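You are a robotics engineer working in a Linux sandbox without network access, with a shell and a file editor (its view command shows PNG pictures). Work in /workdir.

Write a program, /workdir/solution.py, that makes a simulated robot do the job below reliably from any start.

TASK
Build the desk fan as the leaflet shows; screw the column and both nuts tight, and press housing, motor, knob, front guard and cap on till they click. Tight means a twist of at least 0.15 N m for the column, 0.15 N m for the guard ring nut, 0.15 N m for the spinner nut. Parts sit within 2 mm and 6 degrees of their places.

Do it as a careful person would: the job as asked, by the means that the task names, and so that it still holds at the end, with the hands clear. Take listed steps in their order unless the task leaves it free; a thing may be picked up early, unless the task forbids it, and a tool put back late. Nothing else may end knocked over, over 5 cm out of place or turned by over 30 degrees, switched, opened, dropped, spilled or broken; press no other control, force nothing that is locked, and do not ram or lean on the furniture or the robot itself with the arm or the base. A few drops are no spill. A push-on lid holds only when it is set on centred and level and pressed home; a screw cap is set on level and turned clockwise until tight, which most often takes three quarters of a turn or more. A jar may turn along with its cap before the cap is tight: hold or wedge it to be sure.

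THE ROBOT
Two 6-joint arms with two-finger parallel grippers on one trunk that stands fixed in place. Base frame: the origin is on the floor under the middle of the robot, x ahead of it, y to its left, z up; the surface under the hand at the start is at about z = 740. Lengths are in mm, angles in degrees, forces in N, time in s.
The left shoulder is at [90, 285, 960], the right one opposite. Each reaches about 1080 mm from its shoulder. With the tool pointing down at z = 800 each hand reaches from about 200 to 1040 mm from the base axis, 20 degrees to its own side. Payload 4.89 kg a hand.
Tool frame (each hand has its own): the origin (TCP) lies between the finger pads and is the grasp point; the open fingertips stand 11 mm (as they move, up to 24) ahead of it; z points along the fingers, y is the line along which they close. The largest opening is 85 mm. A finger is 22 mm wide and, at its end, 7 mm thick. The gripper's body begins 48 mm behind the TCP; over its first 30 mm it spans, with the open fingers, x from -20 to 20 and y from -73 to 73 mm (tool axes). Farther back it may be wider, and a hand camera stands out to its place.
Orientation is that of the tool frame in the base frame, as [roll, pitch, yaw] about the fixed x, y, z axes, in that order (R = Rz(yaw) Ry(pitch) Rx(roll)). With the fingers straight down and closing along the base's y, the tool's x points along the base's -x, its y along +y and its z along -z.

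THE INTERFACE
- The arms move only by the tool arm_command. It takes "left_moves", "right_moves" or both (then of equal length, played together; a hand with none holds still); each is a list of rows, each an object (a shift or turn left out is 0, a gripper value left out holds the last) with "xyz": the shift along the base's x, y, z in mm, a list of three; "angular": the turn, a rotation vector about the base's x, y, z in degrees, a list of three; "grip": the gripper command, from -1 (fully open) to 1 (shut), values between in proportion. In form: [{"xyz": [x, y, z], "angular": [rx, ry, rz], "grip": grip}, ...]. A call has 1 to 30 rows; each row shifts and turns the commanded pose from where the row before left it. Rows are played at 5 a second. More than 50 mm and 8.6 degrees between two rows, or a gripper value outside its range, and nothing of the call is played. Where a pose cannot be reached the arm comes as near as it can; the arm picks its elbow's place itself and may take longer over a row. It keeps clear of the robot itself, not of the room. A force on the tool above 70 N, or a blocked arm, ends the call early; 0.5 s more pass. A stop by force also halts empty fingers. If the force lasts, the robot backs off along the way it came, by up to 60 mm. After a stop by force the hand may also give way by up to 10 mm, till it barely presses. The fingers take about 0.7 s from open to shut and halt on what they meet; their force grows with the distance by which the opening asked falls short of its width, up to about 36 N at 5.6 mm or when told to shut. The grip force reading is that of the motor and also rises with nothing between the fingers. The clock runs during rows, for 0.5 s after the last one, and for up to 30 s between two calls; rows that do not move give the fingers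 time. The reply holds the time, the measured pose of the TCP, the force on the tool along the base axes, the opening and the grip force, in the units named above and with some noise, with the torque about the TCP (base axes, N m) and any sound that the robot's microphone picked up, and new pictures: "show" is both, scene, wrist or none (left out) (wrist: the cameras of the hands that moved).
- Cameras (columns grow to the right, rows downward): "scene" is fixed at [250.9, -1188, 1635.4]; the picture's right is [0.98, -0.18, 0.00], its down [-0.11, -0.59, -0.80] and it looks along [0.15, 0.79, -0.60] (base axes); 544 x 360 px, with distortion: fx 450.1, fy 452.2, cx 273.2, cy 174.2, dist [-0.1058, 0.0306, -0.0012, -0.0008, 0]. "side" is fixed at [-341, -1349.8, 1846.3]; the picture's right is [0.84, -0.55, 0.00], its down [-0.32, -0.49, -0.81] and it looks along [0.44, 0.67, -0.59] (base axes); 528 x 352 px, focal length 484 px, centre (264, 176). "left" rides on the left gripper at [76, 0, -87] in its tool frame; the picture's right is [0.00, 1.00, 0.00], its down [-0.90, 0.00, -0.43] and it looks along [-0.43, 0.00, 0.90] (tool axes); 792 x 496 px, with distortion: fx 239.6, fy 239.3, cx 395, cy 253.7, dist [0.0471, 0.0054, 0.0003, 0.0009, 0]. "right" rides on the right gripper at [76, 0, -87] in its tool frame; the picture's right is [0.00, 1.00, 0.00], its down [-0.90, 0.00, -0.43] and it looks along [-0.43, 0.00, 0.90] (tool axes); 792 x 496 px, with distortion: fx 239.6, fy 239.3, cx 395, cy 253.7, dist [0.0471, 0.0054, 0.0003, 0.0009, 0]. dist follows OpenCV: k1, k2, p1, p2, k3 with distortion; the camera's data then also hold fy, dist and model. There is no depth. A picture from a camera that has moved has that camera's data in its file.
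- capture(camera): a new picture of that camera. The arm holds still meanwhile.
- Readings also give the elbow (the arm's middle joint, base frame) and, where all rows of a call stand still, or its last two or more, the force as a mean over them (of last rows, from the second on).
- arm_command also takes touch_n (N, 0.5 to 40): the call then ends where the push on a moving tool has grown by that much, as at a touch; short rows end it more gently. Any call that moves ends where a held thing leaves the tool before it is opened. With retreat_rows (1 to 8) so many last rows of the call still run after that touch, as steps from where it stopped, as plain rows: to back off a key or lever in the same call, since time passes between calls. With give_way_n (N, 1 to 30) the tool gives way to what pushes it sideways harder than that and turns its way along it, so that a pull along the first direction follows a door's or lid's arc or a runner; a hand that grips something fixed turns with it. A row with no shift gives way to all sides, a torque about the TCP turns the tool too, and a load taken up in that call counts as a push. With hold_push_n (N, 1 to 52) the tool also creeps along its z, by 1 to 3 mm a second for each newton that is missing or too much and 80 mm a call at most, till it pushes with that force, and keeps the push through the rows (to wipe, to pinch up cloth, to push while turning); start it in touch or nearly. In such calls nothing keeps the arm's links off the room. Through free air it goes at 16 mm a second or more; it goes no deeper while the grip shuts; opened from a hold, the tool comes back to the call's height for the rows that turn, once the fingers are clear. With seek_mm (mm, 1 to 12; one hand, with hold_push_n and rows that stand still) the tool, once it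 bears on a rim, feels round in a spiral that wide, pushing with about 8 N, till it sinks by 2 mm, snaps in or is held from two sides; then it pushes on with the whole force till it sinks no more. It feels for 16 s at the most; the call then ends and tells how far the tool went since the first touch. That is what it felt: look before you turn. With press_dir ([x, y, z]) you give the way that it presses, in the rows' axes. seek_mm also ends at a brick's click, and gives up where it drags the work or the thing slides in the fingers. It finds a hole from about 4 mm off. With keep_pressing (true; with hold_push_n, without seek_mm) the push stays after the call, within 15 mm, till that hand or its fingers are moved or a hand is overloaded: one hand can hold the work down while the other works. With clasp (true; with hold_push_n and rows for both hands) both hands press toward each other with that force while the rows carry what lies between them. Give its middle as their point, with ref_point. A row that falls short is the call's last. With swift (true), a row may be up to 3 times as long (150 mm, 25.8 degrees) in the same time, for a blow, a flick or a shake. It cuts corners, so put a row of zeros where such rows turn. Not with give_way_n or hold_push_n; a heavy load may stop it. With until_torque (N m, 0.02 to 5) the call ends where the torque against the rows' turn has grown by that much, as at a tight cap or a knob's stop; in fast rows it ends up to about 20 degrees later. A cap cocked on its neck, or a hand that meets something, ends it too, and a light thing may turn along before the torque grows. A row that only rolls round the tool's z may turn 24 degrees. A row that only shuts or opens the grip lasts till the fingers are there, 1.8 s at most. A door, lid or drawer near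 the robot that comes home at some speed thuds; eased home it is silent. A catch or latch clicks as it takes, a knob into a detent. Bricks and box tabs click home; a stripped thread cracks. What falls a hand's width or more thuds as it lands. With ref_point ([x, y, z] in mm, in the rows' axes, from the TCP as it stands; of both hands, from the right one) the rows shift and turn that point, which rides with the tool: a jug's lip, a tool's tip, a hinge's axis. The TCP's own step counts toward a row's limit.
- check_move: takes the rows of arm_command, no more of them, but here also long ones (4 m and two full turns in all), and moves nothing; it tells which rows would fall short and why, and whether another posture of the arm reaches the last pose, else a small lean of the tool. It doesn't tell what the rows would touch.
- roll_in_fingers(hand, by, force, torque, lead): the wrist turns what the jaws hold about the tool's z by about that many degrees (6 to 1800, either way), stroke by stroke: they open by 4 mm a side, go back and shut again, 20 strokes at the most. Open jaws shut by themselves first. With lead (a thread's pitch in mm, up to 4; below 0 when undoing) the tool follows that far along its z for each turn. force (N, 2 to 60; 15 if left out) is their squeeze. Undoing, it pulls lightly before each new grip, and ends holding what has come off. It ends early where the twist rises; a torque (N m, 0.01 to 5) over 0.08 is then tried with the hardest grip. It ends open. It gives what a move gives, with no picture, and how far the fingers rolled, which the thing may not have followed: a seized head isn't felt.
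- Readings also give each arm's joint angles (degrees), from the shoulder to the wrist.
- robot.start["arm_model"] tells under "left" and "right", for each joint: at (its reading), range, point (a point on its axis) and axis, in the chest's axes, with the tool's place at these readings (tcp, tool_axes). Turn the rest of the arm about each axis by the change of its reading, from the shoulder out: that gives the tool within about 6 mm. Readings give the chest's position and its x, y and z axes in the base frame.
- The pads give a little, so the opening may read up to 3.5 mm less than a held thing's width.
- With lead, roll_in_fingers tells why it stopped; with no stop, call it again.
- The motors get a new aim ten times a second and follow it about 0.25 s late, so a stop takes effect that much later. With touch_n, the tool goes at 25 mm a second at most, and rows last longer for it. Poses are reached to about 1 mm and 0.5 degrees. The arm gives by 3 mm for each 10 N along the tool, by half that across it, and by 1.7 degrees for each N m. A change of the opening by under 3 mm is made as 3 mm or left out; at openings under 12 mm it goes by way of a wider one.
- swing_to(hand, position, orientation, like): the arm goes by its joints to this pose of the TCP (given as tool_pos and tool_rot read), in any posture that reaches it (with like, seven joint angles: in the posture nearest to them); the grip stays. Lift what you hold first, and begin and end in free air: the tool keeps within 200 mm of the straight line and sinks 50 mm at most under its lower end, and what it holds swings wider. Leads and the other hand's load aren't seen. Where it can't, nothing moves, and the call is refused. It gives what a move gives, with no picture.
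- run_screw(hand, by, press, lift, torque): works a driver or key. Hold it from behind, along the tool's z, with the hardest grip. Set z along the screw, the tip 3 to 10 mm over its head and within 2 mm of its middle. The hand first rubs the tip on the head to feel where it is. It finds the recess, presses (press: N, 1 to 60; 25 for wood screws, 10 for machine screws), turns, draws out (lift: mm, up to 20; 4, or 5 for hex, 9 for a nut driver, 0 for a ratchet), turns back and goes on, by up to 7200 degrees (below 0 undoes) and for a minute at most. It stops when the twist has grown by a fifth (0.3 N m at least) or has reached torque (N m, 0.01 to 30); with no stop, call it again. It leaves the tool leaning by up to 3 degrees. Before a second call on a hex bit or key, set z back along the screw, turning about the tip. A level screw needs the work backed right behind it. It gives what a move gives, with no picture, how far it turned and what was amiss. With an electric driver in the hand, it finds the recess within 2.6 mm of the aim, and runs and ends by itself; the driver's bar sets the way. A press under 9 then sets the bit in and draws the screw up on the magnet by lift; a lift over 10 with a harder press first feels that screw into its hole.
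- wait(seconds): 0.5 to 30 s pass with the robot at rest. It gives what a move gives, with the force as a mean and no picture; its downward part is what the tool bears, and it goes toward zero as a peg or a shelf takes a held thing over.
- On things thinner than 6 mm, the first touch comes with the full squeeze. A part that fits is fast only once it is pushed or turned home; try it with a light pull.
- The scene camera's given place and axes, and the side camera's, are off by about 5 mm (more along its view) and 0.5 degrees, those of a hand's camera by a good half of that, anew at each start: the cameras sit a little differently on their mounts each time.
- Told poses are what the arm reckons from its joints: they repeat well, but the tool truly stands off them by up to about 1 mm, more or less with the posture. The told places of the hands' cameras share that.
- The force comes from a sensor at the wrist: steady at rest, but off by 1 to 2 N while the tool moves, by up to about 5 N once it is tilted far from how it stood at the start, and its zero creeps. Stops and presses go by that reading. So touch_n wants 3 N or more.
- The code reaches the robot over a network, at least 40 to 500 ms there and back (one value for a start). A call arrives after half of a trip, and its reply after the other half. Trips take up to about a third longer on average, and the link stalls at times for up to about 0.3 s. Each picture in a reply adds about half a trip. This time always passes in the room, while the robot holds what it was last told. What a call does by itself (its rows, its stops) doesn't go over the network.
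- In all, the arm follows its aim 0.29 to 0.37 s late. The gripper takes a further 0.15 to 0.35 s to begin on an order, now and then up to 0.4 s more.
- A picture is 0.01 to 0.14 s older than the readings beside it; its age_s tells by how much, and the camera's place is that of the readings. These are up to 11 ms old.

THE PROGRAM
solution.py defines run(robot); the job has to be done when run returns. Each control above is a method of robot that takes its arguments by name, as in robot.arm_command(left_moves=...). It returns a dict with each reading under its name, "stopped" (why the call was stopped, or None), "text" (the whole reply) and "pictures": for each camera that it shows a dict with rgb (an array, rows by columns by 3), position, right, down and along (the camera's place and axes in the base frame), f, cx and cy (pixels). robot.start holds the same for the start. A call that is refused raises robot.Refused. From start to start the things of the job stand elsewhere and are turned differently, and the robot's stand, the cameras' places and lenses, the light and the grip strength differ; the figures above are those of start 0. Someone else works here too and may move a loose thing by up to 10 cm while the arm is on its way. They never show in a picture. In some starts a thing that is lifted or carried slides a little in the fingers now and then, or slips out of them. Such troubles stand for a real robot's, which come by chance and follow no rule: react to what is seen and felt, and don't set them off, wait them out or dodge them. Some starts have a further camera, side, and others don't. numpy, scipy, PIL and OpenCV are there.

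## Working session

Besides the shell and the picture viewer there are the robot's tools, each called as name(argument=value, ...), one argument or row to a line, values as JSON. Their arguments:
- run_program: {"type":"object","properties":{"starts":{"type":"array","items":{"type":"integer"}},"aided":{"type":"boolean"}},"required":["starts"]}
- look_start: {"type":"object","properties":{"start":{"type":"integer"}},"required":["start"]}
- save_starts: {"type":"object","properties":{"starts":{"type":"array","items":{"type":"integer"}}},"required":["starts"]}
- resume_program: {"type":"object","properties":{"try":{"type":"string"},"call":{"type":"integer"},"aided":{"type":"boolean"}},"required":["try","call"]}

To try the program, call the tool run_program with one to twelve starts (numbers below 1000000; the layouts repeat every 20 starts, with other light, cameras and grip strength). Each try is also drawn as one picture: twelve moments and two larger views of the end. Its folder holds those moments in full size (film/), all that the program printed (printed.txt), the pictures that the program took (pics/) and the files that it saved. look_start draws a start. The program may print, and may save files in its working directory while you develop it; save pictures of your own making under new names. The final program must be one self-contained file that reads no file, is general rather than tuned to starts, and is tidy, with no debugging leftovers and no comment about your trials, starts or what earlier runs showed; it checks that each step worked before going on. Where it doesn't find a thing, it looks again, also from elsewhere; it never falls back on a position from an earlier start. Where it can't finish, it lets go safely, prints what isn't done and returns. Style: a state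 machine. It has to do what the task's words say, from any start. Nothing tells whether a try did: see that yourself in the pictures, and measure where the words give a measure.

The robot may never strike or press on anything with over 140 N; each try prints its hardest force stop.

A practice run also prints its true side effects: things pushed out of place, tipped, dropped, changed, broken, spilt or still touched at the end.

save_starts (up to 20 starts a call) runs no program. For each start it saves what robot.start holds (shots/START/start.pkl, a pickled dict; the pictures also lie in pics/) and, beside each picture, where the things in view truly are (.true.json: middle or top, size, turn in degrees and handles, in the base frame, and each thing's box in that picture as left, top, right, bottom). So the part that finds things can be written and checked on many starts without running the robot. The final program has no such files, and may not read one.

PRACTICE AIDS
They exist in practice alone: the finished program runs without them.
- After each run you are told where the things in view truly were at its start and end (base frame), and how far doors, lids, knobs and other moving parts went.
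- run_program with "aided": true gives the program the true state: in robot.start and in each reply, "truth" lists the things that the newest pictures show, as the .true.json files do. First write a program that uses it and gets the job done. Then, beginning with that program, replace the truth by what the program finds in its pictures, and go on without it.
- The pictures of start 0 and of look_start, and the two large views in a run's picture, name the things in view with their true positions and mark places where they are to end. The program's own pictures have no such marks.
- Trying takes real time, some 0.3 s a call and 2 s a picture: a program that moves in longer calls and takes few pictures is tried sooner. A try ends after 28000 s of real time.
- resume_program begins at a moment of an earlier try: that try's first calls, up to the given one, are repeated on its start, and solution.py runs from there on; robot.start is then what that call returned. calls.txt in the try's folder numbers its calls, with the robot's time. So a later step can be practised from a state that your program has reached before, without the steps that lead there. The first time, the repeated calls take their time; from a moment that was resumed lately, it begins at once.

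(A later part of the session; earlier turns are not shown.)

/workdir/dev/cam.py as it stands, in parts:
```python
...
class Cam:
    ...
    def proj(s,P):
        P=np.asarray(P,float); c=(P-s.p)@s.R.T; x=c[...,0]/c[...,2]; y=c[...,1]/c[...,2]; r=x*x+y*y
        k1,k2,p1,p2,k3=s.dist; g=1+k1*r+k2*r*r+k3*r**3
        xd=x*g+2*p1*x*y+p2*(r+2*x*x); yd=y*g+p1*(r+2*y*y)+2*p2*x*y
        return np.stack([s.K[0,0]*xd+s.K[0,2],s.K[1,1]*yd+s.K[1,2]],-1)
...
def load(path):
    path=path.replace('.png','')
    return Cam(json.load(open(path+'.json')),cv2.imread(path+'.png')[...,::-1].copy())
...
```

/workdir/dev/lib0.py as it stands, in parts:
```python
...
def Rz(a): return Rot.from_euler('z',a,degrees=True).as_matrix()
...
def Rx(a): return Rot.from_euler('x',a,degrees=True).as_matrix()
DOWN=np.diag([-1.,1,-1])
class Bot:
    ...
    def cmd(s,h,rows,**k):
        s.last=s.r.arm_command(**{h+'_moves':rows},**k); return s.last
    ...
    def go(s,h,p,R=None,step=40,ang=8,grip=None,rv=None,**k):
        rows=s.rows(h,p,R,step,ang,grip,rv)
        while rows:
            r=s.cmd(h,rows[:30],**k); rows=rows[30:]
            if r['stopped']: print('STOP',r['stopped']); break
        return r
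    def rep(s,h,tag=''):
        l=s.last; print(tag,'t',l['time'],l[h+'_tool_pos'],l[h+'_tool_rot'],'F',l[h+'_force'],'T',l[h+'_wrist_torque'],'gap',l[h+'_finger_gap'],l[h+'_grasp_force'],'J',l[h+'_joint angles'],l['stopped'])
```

run_program(
  starts=[0],
  aided=true,
)

```text
start 0: the program ran to its end; ended at 272 s after 145 calls; force stops 0; side effects: none; picture: runs/003_start0/film.png
truly, at the start (base frame, mm): desk fan base middle [450.0, -33.0, 769.0], turned -89.0 degrees; ballast weight middle [339.0, -62.0, 751.0], turned 157.0 degrees; ballast weight middle [302.0, 280.0, 751.0], turned 162.0 degrees; battery pack middle [628.0, 326.0, 751.0], turned -106.0 degrees; speed switch middle [350.0, 250.0, 759.0], turned -135.0 degrees; base cover middle [432.0, 127.0, 755.0], turned 163.0 degrees; rear guard middle [502.0, 337.0, 760.0], turned -94.0 degrees; propeller middle [522.0, -201.0, 752.0], turned 94.0 degrees; column middle [327.0, 384.0, 754.0], turned 167.0 degrees; speed knob middle [560.0, 62.0, 747.0], turned -107.0 degrees; motor housing middle [370.0, -206.0, 770.0], turned -90.0 degrees; desk fan motor middle [281.0, -158.0, 754.0], turned 111.0 degrees; guard ring nut middle [343.0, -291.0, 746.0], turned -89.0 degrees; spinner nut middle [303.0, -401.0, 749.0], turned -116.0 degrees; front guard middle [510.0, -405.0, 767.0], turned -61.0 degrees; hub cap middle [582.0, -58.0, 747.0], turned -85.0 degrees
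truly, at the end (base frame, mm): desk fan base middle [450.0, -33.0, 769.0], turned -89.0 degrees; ballast weight middle [339.0, -62.0, 751.0], turned 157.0 degrees; ballast weight middle [302.0, 280.0, 751.0], turned 162.0 degrees; battery pack middle [628.0, 326.0, 751.0], turned -106.0 degrees; speed switch middle [350.0, 250.0, 759.0], turned -135.0 degrees; base cover middle [432.0, 127.0, 755.0], turned 163.0 degrees; rear guard middle [502.0, 337.0, 760.0], turned -94.0 degrees; propeller middle [522.0, -201.0, 752.0], turned 94.0 degrees; column middle [327.0, 384.0, 754.0], turned 167.0 degrees; speed knob middle [560.0, 62.0, 747.0], turned -107.0 degrees; motor housing middle [370.0, -206.0, 770.0], turned -90.0 degrees; desk fan motor middle [281.0, -158.0, 754.0], turned 111.0 degrees; guard ring nut middle [343.0, -291.0, 746.0], turned -89.0 degrees; spinner nut middle [303.0, -401.0, 749.0], turned -116.0 degrees; front guard middle [510.0, -405.0, 767.0], turned -61.0 degrees; hub cap middle [582.0, -58.0, 747.0], turned -85.0 degrees
[0.1, 0.0, 0.4] T [0.0, 0.0, -0.01] gap 85.2 0.0 J [-1.8, 25.4, 0.0, 108.3, 133.4, 89.7, -76.7] None
battery_pack3_1 t 202.4 [627.8, 326.1, 830.6] [-179.9, 0.2, 179.7] F [-0.1, -0.5, 0.0] T [0.08, -0.02, 0.0] gap 85.2 0.0 J [-4.1, 24.8, 0.0, 109.5, 134.4, 89.9, -4.4] None
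battery_pack3_2 t 206.0 [628.2, 349.7, 830.1] [179.6, -0.3, -104.7] F [0.2, -0.2, -0.3] T [0.03, 0.02, -0.02] gap 85.2 0.0 J [-6.5, 24.7, 0.0, 109.6, 133.8, 89.9, 68.8] None
speed_switch4_0 t 214.6 [355.8, 225.3, 830.9] [179.8, 0.1, 105.0] F [-0.5, 0.0, 0.3] T [0.0, -0.06, 0.0] gap 85.2 0.0 J [11.1, -1.3, 0.0, 144.2, 143.1, 90.0, -63.9] None
speed_switch4_1 t 218.2 [374.9, 250.5, 830.0] [180.0, 0.2, 180.0] F [0.2, -0.4, 0.0] T [0.05, 0.03, 0.0] gap 85.2 0.0 J [6.3, -0.6, 0.0, 143.7, 143.3, 90.0, 6.3] None
speed_switch4_2 t 221.8 [357.3, 274.2, 829.7] [-179.8, -0.2, -105.4] F [0.3, -0.6, 0.1] T [0.1, 0.03, -0.02] gap 85.2 0.0 J [2.1, -4.8, 0.0, 147.5, 142.8, 89.8, 76.7] None
base_cover5_0 t 229.8 [440.0, 102.6, 834.7] [180.0, -0.4, 105.7] F [0.0, 0.2, 0.2] T [-0.03, 0.01, -0.01] gap 85.2 0.0 J [24.3, 15.8, 0.0, 122.2, 137.8, 90.3, -50.0] None
base_cover5_1 t 233.5 [456.8, 126.5, 835.2] [180.0, 0.0, 179.7] F [-0.3, -0.5, 0.0] T [0.06, -0.06, -0.03] gap 85.2 0.0 J [20.8, 15.5, 0.0, 122.7, 138.2, 90.1, 20.5] None
base_cover5_2 t 237.1 [438.9, 152.2, 835.3] [-179.8, -0.1, -105.3] F [-0.6, -0.4, 0.4] T [0.05, -0.08, -0.01] gap 85.2 0.0 J [18.5, 12.2, 0.0, 127.5, 139.9, 89.9, 93.1] None
rear_guard6_0 t 245.3 [509.5, 310.9, 834.4] [-179.9, 0.2, 105.0] F [-0.3, -0.2, -0.1] T [0.01, -0.03, -0.02] gap 85.2 0.1 J [-3.4, 12.1, 0.0, 127.6, 139.6, 89.8, -78.3] None
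rear_guard6_1 t 248.9 [527.4, 338.0, 835.4] [180.0, 0.2, -180.0] F [-0.6, -0.4, 0.2] T [0.06, -0.1, -0.02] gap 85.2 0.1 J [-6.4, 13.3, 0.0, 125.8, 139.3, 90.0, -6.4] None
rear_guard6_2 t 252.5 [508.8, 360.1, 835.3] [180.0, 0.0, -105.3] F [0.5, -0.3, 0.3] T [0.06, 0.05, -0.02] gap 85.2 0.0 J [-9.6, 10.9, 0.0, 129.0, 139.9, 90.0, 65.1] None
column8_0 t 260.5 [332.7, 359.9, 829.8] [179.6, 0.1, 105.2] F [-0.2, -0.1, 0.0] T [0.01, -0.03, -0.01] gap 85.2 0.0 J [-16.4, -15.0, 0.0, 154.8, 140.1, 89.9, -91.3] None
column8_1 t 264.1 [351.9, 384.1, 830.1] [179.9, 0.1, 180.0] F [-0.6, -0.5, -0.3] T [0.06, -0.09, -0.02] gap 85.2 0.1 J [-20.0, -11.6, 0.0, 152.6, 141.1, 90.1, -20.1] None
column8_2 t 267.8 [333.9, 407.3, 830.2] [-179.7, -0.1, -105.2] F [-0.3, -0.5, 0.2] T [0.08, -0.07, -0.01] gap 85.2 0.1 J [-26.9, -16.2, 0.0, 155.3, 139.2, 89.7, 47.8] None
```

```bash
cd /workdir; cat >> dev/cam.py <<'E'
def aim(c,P,half,n=420,gain=1.0):
    """virtual upright camera aimed at P; half = half width in mm at P"""
    P=np.asarray(P,float); a=P-c.p; D=np.linalg.norm(a); a/=D
    r=np.cross(a,[0,0,1.]); 
    if np.linalg.norm(r)<0.05: r=-c.R[0]-a*(a@-c.R[0])
    r/=np.linalg.norm(r); d=np.cross(a,r)
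    g=(np.arange(n)-(n-1)/2)*2*half/n; X,Y=np.meshgrid(g,g)
    uv=c.proj(P+X[...,None]*r+Y[...,None]*d).astype(np.float32)
    return np.clip(cv2.remap(c.rgb,uv[...,0],uv[...,1],cv2.INTER_CUBIC)*gain,0,255).astype(np.uint8)
def sheet(ims,cols,path,labels=None):
    ims=[np.ascontiguousarray(i) for i in ims]
    if labels:
        for i,l in zip(ims,labels): cv2.putText(i,str(l),(4,16),0,0.5,(255,255,0),1)
    while len(ims)%cols: ims.append(ims[0]*0)
    cv2.imwrite(path,np.vstack([np.hstack(ims[i:i+cols]) for i in range(0,len(ims),cols)])[...,::-1])
E
cat > /tmp/mos.py <<'E'
import sys,glob; sys.path.insert(0,'dev')
from cam import *
A=np.array([626.8,-189.2,740]);B=np.array([654.9,224.3,740]);C=np.array([773.7,-203,1002.6])
u=(B-A)/np.linalg.norm(B-A); v=C-A; v-=u*(u@v); v/=np.linalg.norm(v)
fs=sorted(glob.glob('runs/003_start0/leaf*.png'))
res=0.22
U,V=np.meshgrid(np.arange(420,-8,-res),np.arange(105,-5,-res))
P=A+U[...,None]*u+V[...,None]*v
best=np.full(U.shape,1e9); out=np.zeros(U.shape+(3,),np.uint8)
for f in fs:
    c=load(f); uv=c.proj(P).astype(np.float32)
    im=cv2.remap(c.rgb,uv[...,0],uv[...,1],cv2.INTER_CUBIC)
    d=abs(uv[...,0]-395); d[(uv[...,1]<1)|(uv[...,0]<1)|(uv[...,0]>790)]=1e9
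    m=d<best; out[m]=im[m]; best[m]=d[m]
cv2.imwrite('/tmp/leaf.png',out[...,::-1]); print(out.shape)
T=json.load(open('shots/0/pics/000_scene.true.json'))['things']
def sh(js,path,n):
    ims=[];lab=[]
    for j in js:
        t=T[j]; nm=t['name'].replace(' ','_')+str(j)
        for k in range(3):
            ims.append(aim(load(f'runs/003_start0/{nm}_{k}'),t['centre'],max(t['size'])*0.6+4,n,1.2)); lab.append(nm)
    sheet(ims,3 if n>400 else 6,path,lab)
sh([0,5],'/tmp/p1.png',600); sh([6,14,7],'/tmp/p2.png',520); sh([1,3,4,8,9,10,11,12,13,15],'/tmp/p3.png',300)
E
python3 /tmp/mos.py
```

```text
(500, 1946, 3)
```

View /tmp/leaf.png

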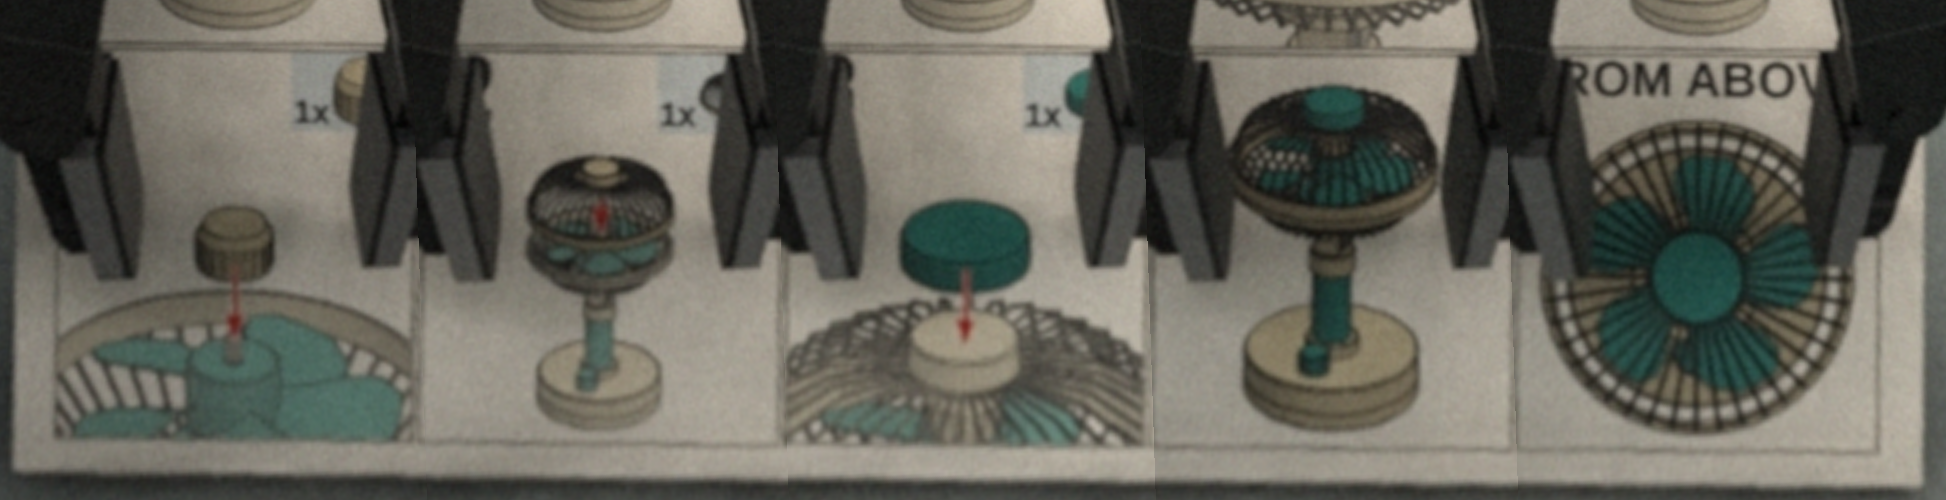

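View /tmp/p1.png

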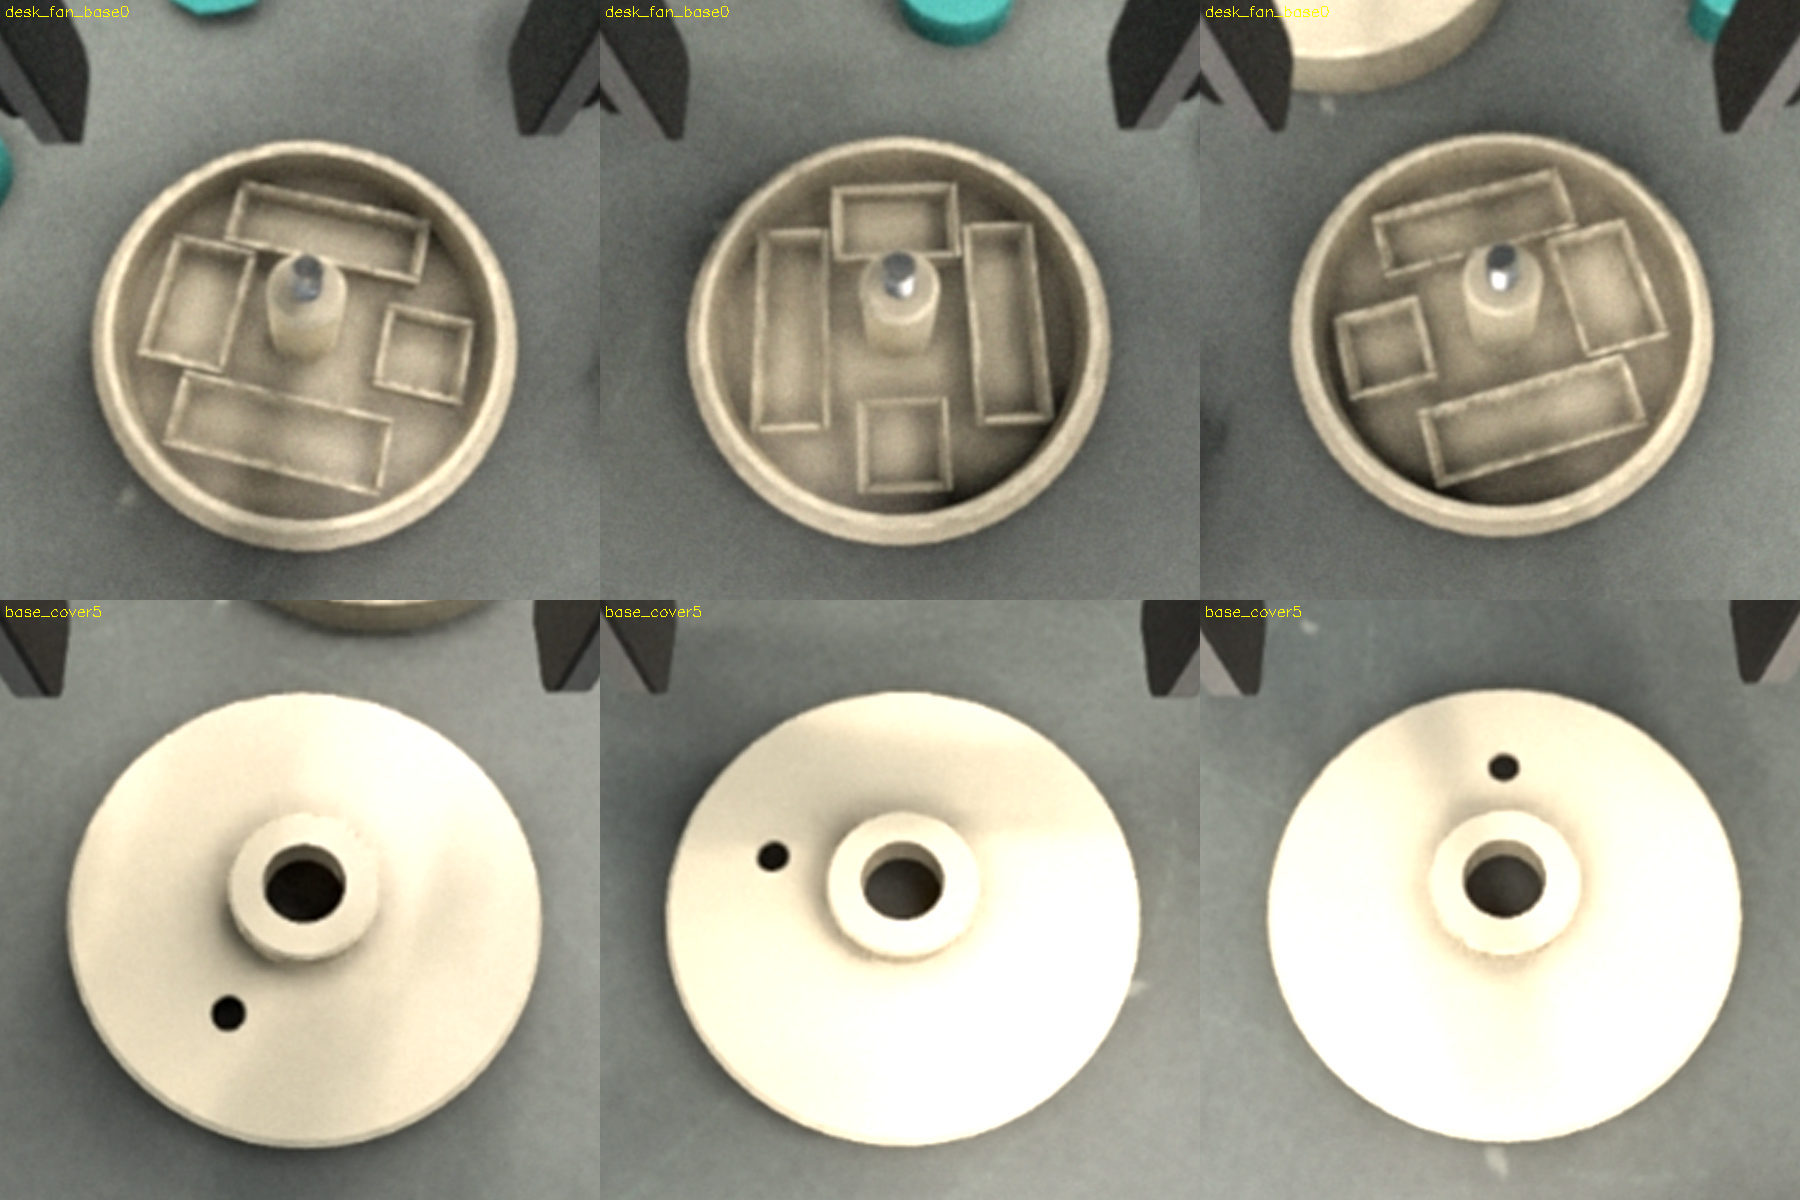

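View /tmp/p2.png

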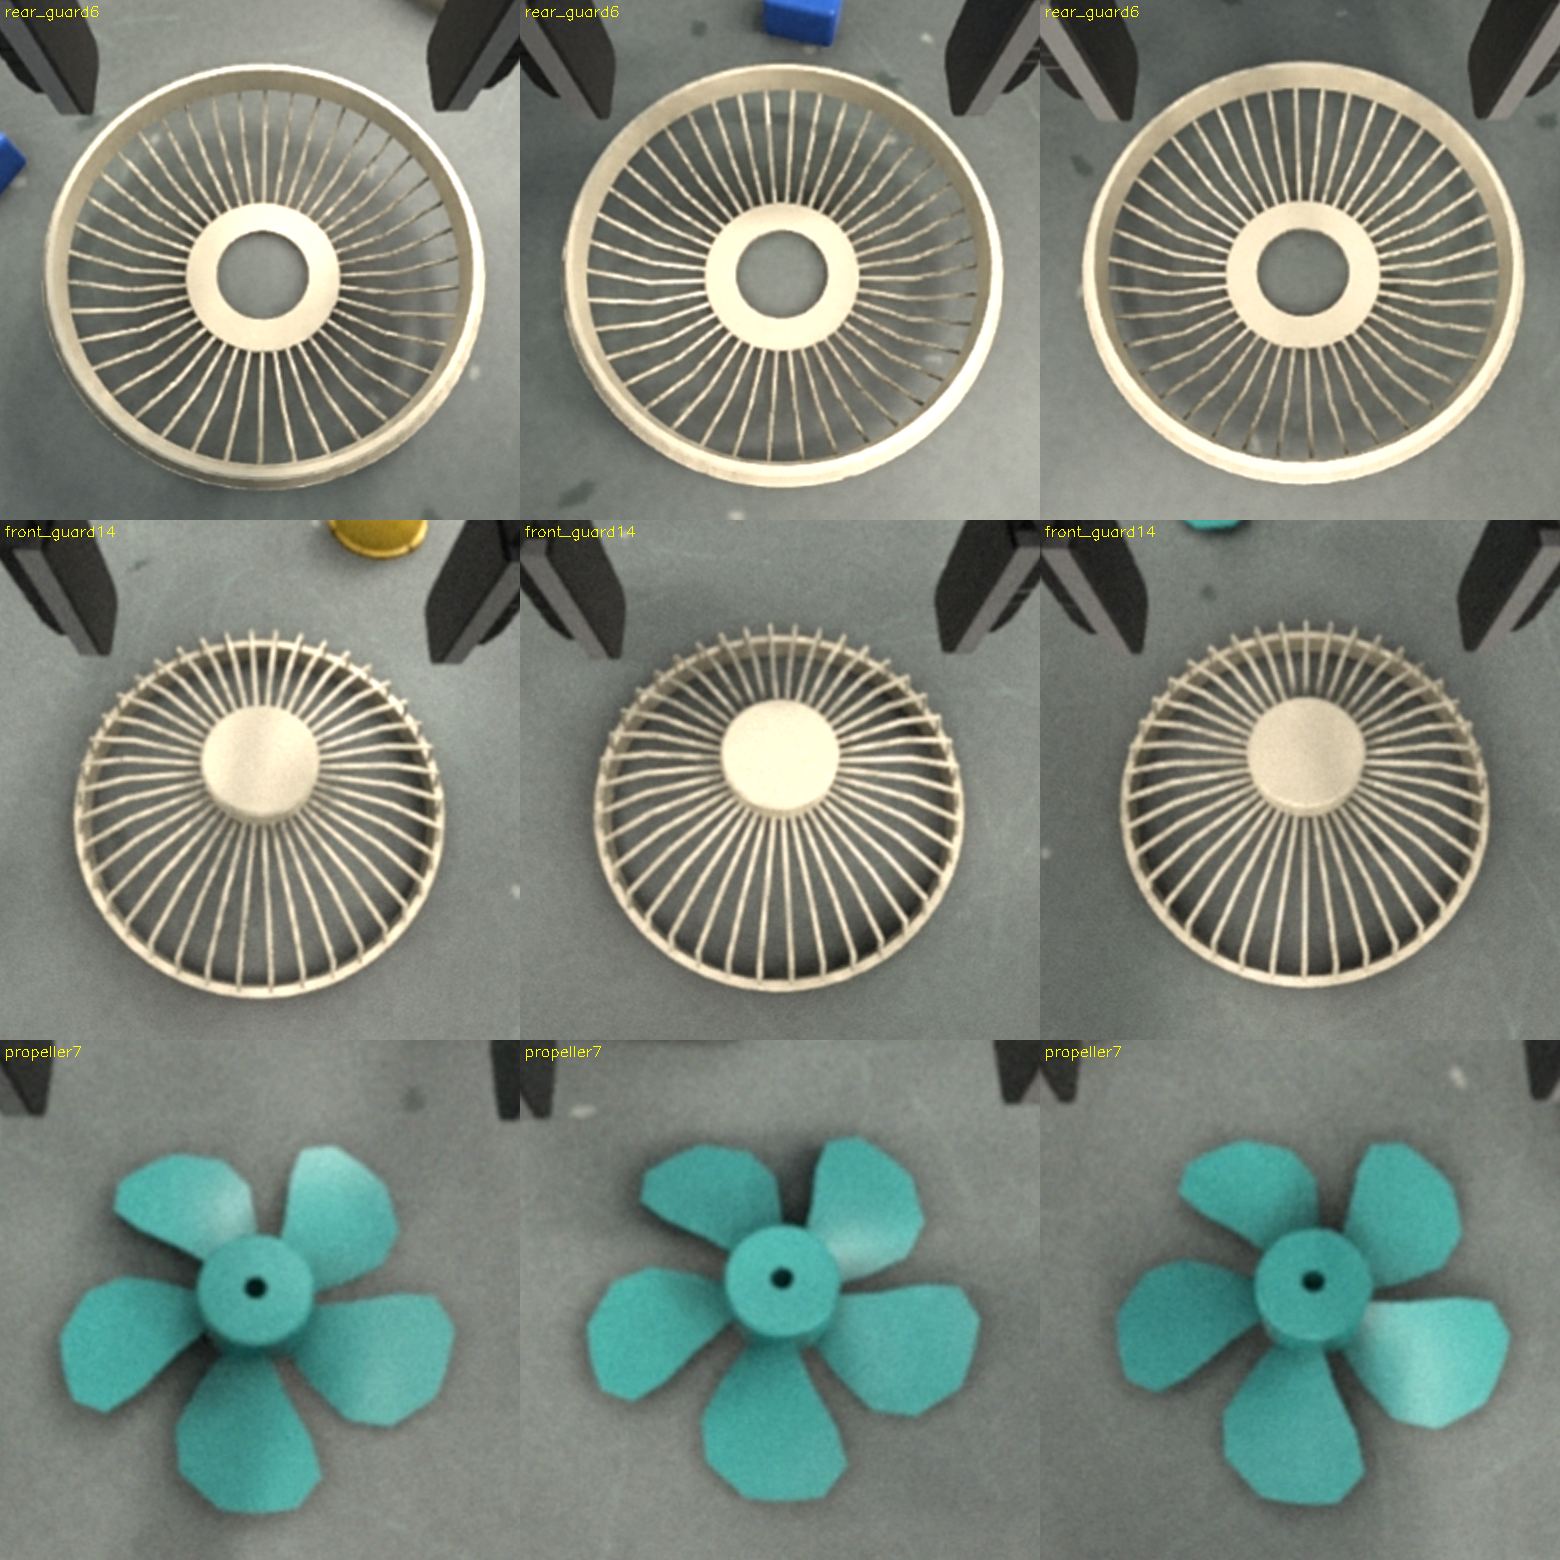

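View /tmp/p3.png

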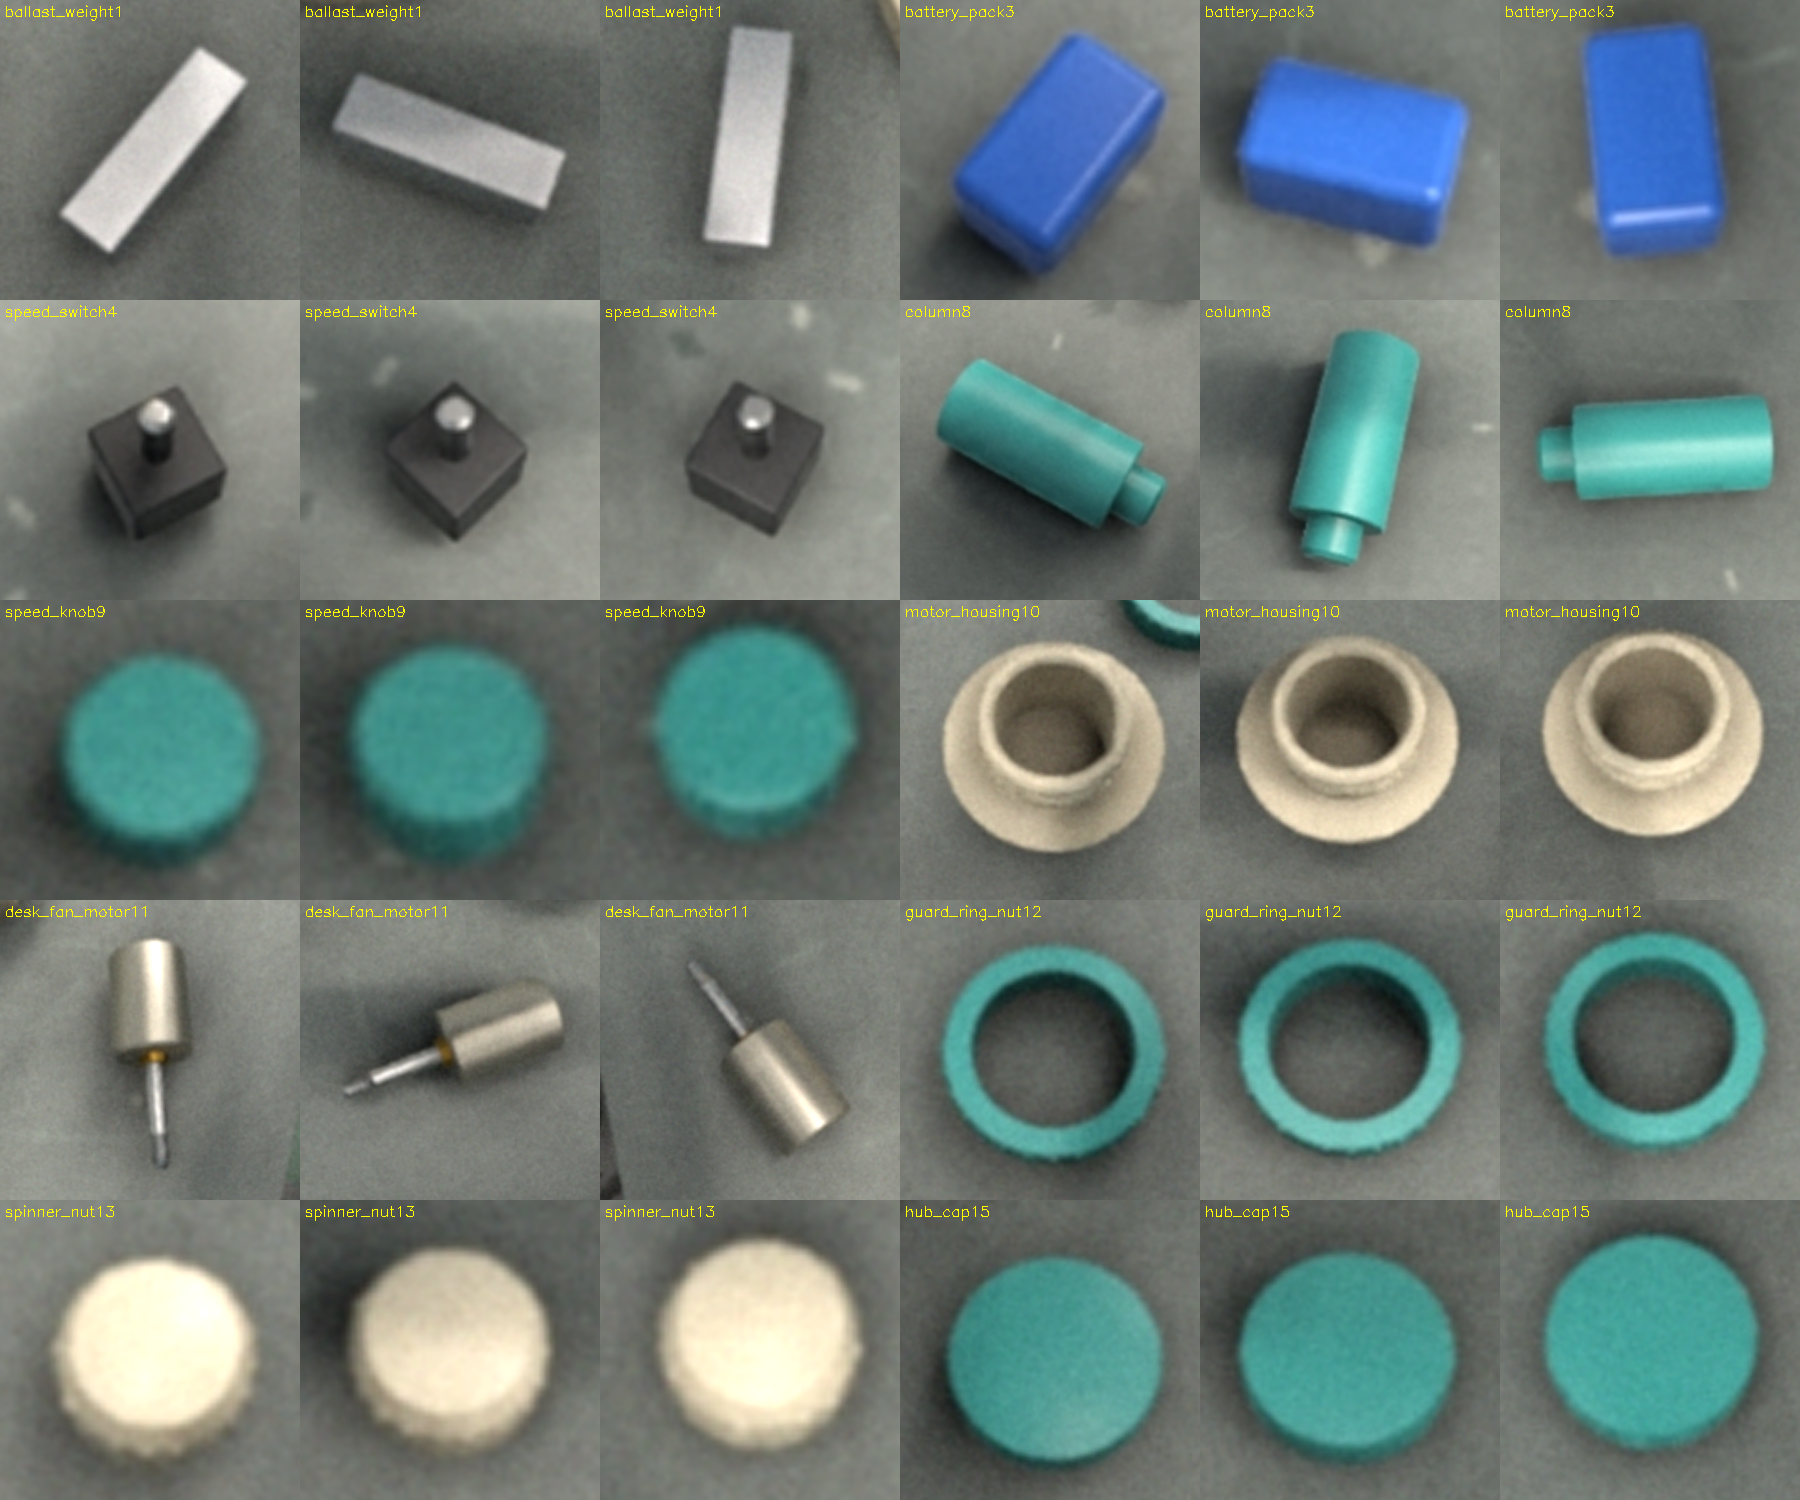

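```bash
cd /workdir; cat >> dev/lib0.py <<'E'
import json
def savepic(name,pic):
    cv2.imwrite(name+'.png',pic['rgb'][...,::-1]); json.dump({k:(x.tolist() if hasattr(x,'tolist') else x) for k,x in pic.items() if k!='rgb'},open(name+'.json','w'))
def G(gap): return float(np.clip(1-2*gap/85.,-1,1))
E
cat > dev/e3.py <<'E'
def run(robot):
    b=Bot(robot); h='right'
    b.go(h,[420,-500,850]); b.rep(h,'a')
    for i in range(3): b.cmd(h,[{}]); b.rep(h,'still')
    for i in range(4): b.cmd(h,[{'xyz':[0.3,0,0]}]); b.rep(h,'dx.3')
    b.last=robot.wait(seconds=1); b.rep(h,'wait')
    b.cmd(h,[{'xyz':[-40,0,0]}]); b.rep(h,'-40')
    b.cmd(h,[{'xyz':[40,0,0]}]); b.rep(h,'+40')
    b.cmd(h,[{'xyz':[-40,0,0]},{},{}]); b.rep(h,'-40 still')
    b.cmd(h,[{'xyz':[40,0,0]},{},{}]); b.rep(h,'+40 still')
    b.go(h,[390,-490,775])
    for g in (85,70,56,44,28,16,8,0):
        b.cmd(h,[{'grip':G(g)}]); b.rep(h,f'gap{g}')
        r=b.cmd(h,[{'xyz':[0,0,-1.5]}]*25,touch_n=4); b.rep(h,'touch')
        if g==85: print(r['text'])
        b.cmd(h,[{},{},{}]); b.rep(h,' still')
        b.cmd(h,[{'xyz':[0,0,-2]},{},{}]); b.rep(h,' -2')
        b.cmd(h,[{'xyz':[0,0,-2]},{},{}]); b.rep(h,' -2')
        b.cmd(h,[{'xyz':[0,0,14]},{},{}]); b.rep(h,' +14')
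    b.go(h,[500,-100,950],Rz(45)@DOWN)
    P=np.array([500,-100,950.])
    R=Rz(45)@Rx(-90)@DOWN
    cam=P+np.array([0,0,10])-R[:,2]*150
    b.go('left',cam-R@np.array([76,0,-87])+[0,0,80],R,grip=-1);b.go('left',cam-R@np.array([76,0,-87]),R); b.rep('left')
    b.go(h,P,Rz(-45)@DOWN)
    for g in (85,56,44,28,16,0):
        b.cmd(h,[{'grip':G(g)}]); b.rep(h,f'gap{g}'); r=robot.capture(camera='left'); savepic(f'grip{g}',r['pictures']['left']); savepic(f'own{g}',robot.capture(camera='right')['pictures']['right'])
    print(r.keys()); print(r['text'])
    b.go(h,P,Rz(45)@DOWN); b.rep(h); savepic(f'gripside',robot.capture(camera='left')['pictures']['left'])
    print(robot.check_move(right_moves=[{'xyz':[700,0,0]}]))
E
cat dev/lib0.py dev/e3.py > solution.py
```

```text
(no output)
```

run_program(
  starts=[0],
  aided=true,
)

```text
start 0: the program ran to its end; ended at 113 s after 87 calls; force stops 0; side effects: none; picture: runs/004_start0/film.png
truly, at the start (base frame, mm): desk fan base middle [450.0, -33.0, 769.0], turned -89.0 degrees; ballast weight middle [339.0, -62.0, 751.0], turned 157.0 degrees; ballast weight middle [302.0, 280.0, 751.0], turned 162.0 degrees; battery pack middle [628.0, 326.0, 751.0], turned -106.0 degrees; speed switch middle [350.0, 250.0, 759.0], turned -135.0 degrees; base cover middle [432.0, 127.0, 755.0], turned 163.0 degrees; rear guard middle [502.0, 337.0, 760.0], turned -94.0 degrees; propeller middle [522.0, -201.0, 752.0], turned 94.0 degrees; column middle [327.0, 384.0, 754.0], turned 167.0 degrees; speed knob middle [560.0, 62.0, 747.0], turned -107.0 degrees; motor housing middle [370.0, -206.0, 770.0], turned -90.0 degrees; desk fan motor middle [281.0, -158.0, 754.0], turned 111.0 degrees; guard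 ring nut middle [343.0, -291.0, 746.0], turned -89.0 degrees; spinner nut middle [303.0, -401.0, 749.0], turned -116.0 degrees; front guard middle [510.0, -405.0, 767.0], turned -61.0 degrees; hub cap middle [582.0, -58.0, 747.0], turned -85.0 degrees
truly, at the end (base frame, mm): desk fan base middle [450.0, -33.0, 769.0], turned -89.0 degrees; ballast weight middle [339.0, -62.0, 751.0], turned 157.0 degrees; ballast weight middle [302.0, 280.0, 751.0], turned 162.0 degrees; battery pack middle [628.0, 326.0, 751.0], turned -106.0 degrees; speed switch middle [350.0, 250.0, 759.0], turned -135.0 degrees; base cover middle [432.0, 127.0, 755.0], turned 163.0 degrees; rear guard middle [502.0, 337.0, 760.0], turned -94.0 degrees; propeller middle [522.0, -201.0, 752.0], turned 94.0 degrees; speed knob middle [560.0, 62.0, 747.0], turned -107.0 degrees; motor housing middle [370.0, -206.0, 770.0], turned -90.0 degrees; desk fan motor middle [281.0, -158.0, 754.0], turned 111.0 degrees; guard ring nut middle [343.0, -291.0, 746.0], turned -89.0 degrees; spinner nut middle [303.0, -401.0, 749.0], turned -116.0 degrees; front guard middle [510.0, -405.0, 767.0], turned -61.0 degrees; hub cap middle [582.0, -58.0, 747.0], turned -85.0 degrees; desk fan leaflet middle [734.0, 10.0, 873.0], turned -94.0 degrees
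ose from here)', 'right hand would fall short': 'row 1 (row 1: joint 3 at its end (1 is at the shoulder); short by 305.0 mm and 0.0 degrees; no clear posture reaches the last pose from here)', 'truth': [{'name': 'desk fan base', 'centre': [450.0, -33.0, 769.0], 'size': [124.0, 124.0, 58.0], 'yaw': -89.0, 'tilt': 0, 'foot_top_z': [740.0, 798.0]}, {'name': 'ballast weight', 'centre': [339.0, -62.0, 751.0], 'size': [16.0, 56.0, 22.0], 'yaw': 157.0, 'tilt': 0, 'foot_top_z': [740.0, 762.0]}, {'name': 'ballast weight', 'centre': [302.0, 280.0, 751.0], 'size': [16.0, 56.0, 22.0], 'yaw': 162.0, 'tilt': 0, 'foot_top_z': [740.0, 762.0]}, {'name': 'battery pack', 'centre': [628.0, 326.0, 751.0], 'size': [34.0, 20.0, 22.0], 'yaw': -106.0, 'tilt': 0, 'foot_top_z': [740.0, 762.0]}, {'name': 'speed switch', 'centre': [350.0, 250.0, 759.0], 'size': [20.0, 20.0, 39.0], 'yaw': -135.0, 'tilt': 0, 'foot_top_z': [740.0, 779.0]}, {'name': 'base cover', 'centre': [432.0, 127.0, 755.0], 'size': [124.0, 124.0, 30.0], 'yaw': 163.0, 'tilt': 0, 'foot_top_z': [740.0, 770.0]}, {'name': 'rear guard', 'centre': [502.0, 337.0, 760.0], 'size': [148.0, 148.0, 40.0], 'yaw': -94.0, 'tilt': 0, 'foot_top_z': [740.0, 780.0]}, {'name': 'propeller', 'centre': [522.0, -201.0, 752.0], 'size': [114.0, 112.0, 24.0], 'yaw': 94.0, 'tilt': 0, 'foot_top_z': [740.0, 764.0]}, {'name': 'column', 'centre': [327.0, 384.0, 754.0], 'size': [28.0, 28.0, 66.0], 'yaw': 167.0, 'tilt': 90, 'foot_top_z': [740.0, 768.0]}, {'name': 'speed knob', 'centre': [560.0, 62.0, 747.0], 'size': [22.0, 22.0, 15.0], 'yaw': -107.0, 'tilt': 0, 'foot_top_z': [740.0, 755.0]}, {'name': 'motor housing', 'centre': [370.0, -206.0, 770.0], 'size': [56.0, 56.0, 60.0], 'yaw': -90.0, 'tilt': 0, 'foot_top_z': [740.0, 800.0]}, {'name': 'desk fan motor', 'centre':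 [281.0, -158.0, 754.0], 'size': [28.0, 28.0, 76.0], 'yaw': 111.0, 'tilt': 90, 'foot_top_z': [740.0, 768.0]}, {'name': 'guard ring nut', 'centre': [343.0, -291.0, 746.0], 'size': [49.0, 49.0, 13.0], 'yaw': -89.0, 'tilt': 0, 'foot_top_z': [740.0, 753.0]}, {'name': 'spinner nut', 'centre': [303.0, -401.0, 749.0], 'size': [26.0, 26.0, 18.0], 'yaw': -116.0, 'tilt': 0, 'foot_top_z': [740.0, 758.0]}, {'name': 'front guard', 'centre': [510.0, -405.0, 767.0], 'size': [149.0, 149.0, 54.0], 'yaw': -61.0, 'tilt': 0, 'foot_top_z': [740.0, 794.0]}, {'name': 'hub cap', 'centre': [582.0, -58.0, 747.0], 'size': [44.0, 44.0, 13.0], 'yaw': -85.0, 'tilt': 0, 'foot_top_z': [740.0, 753.0]}], 'pictures': {}}
```

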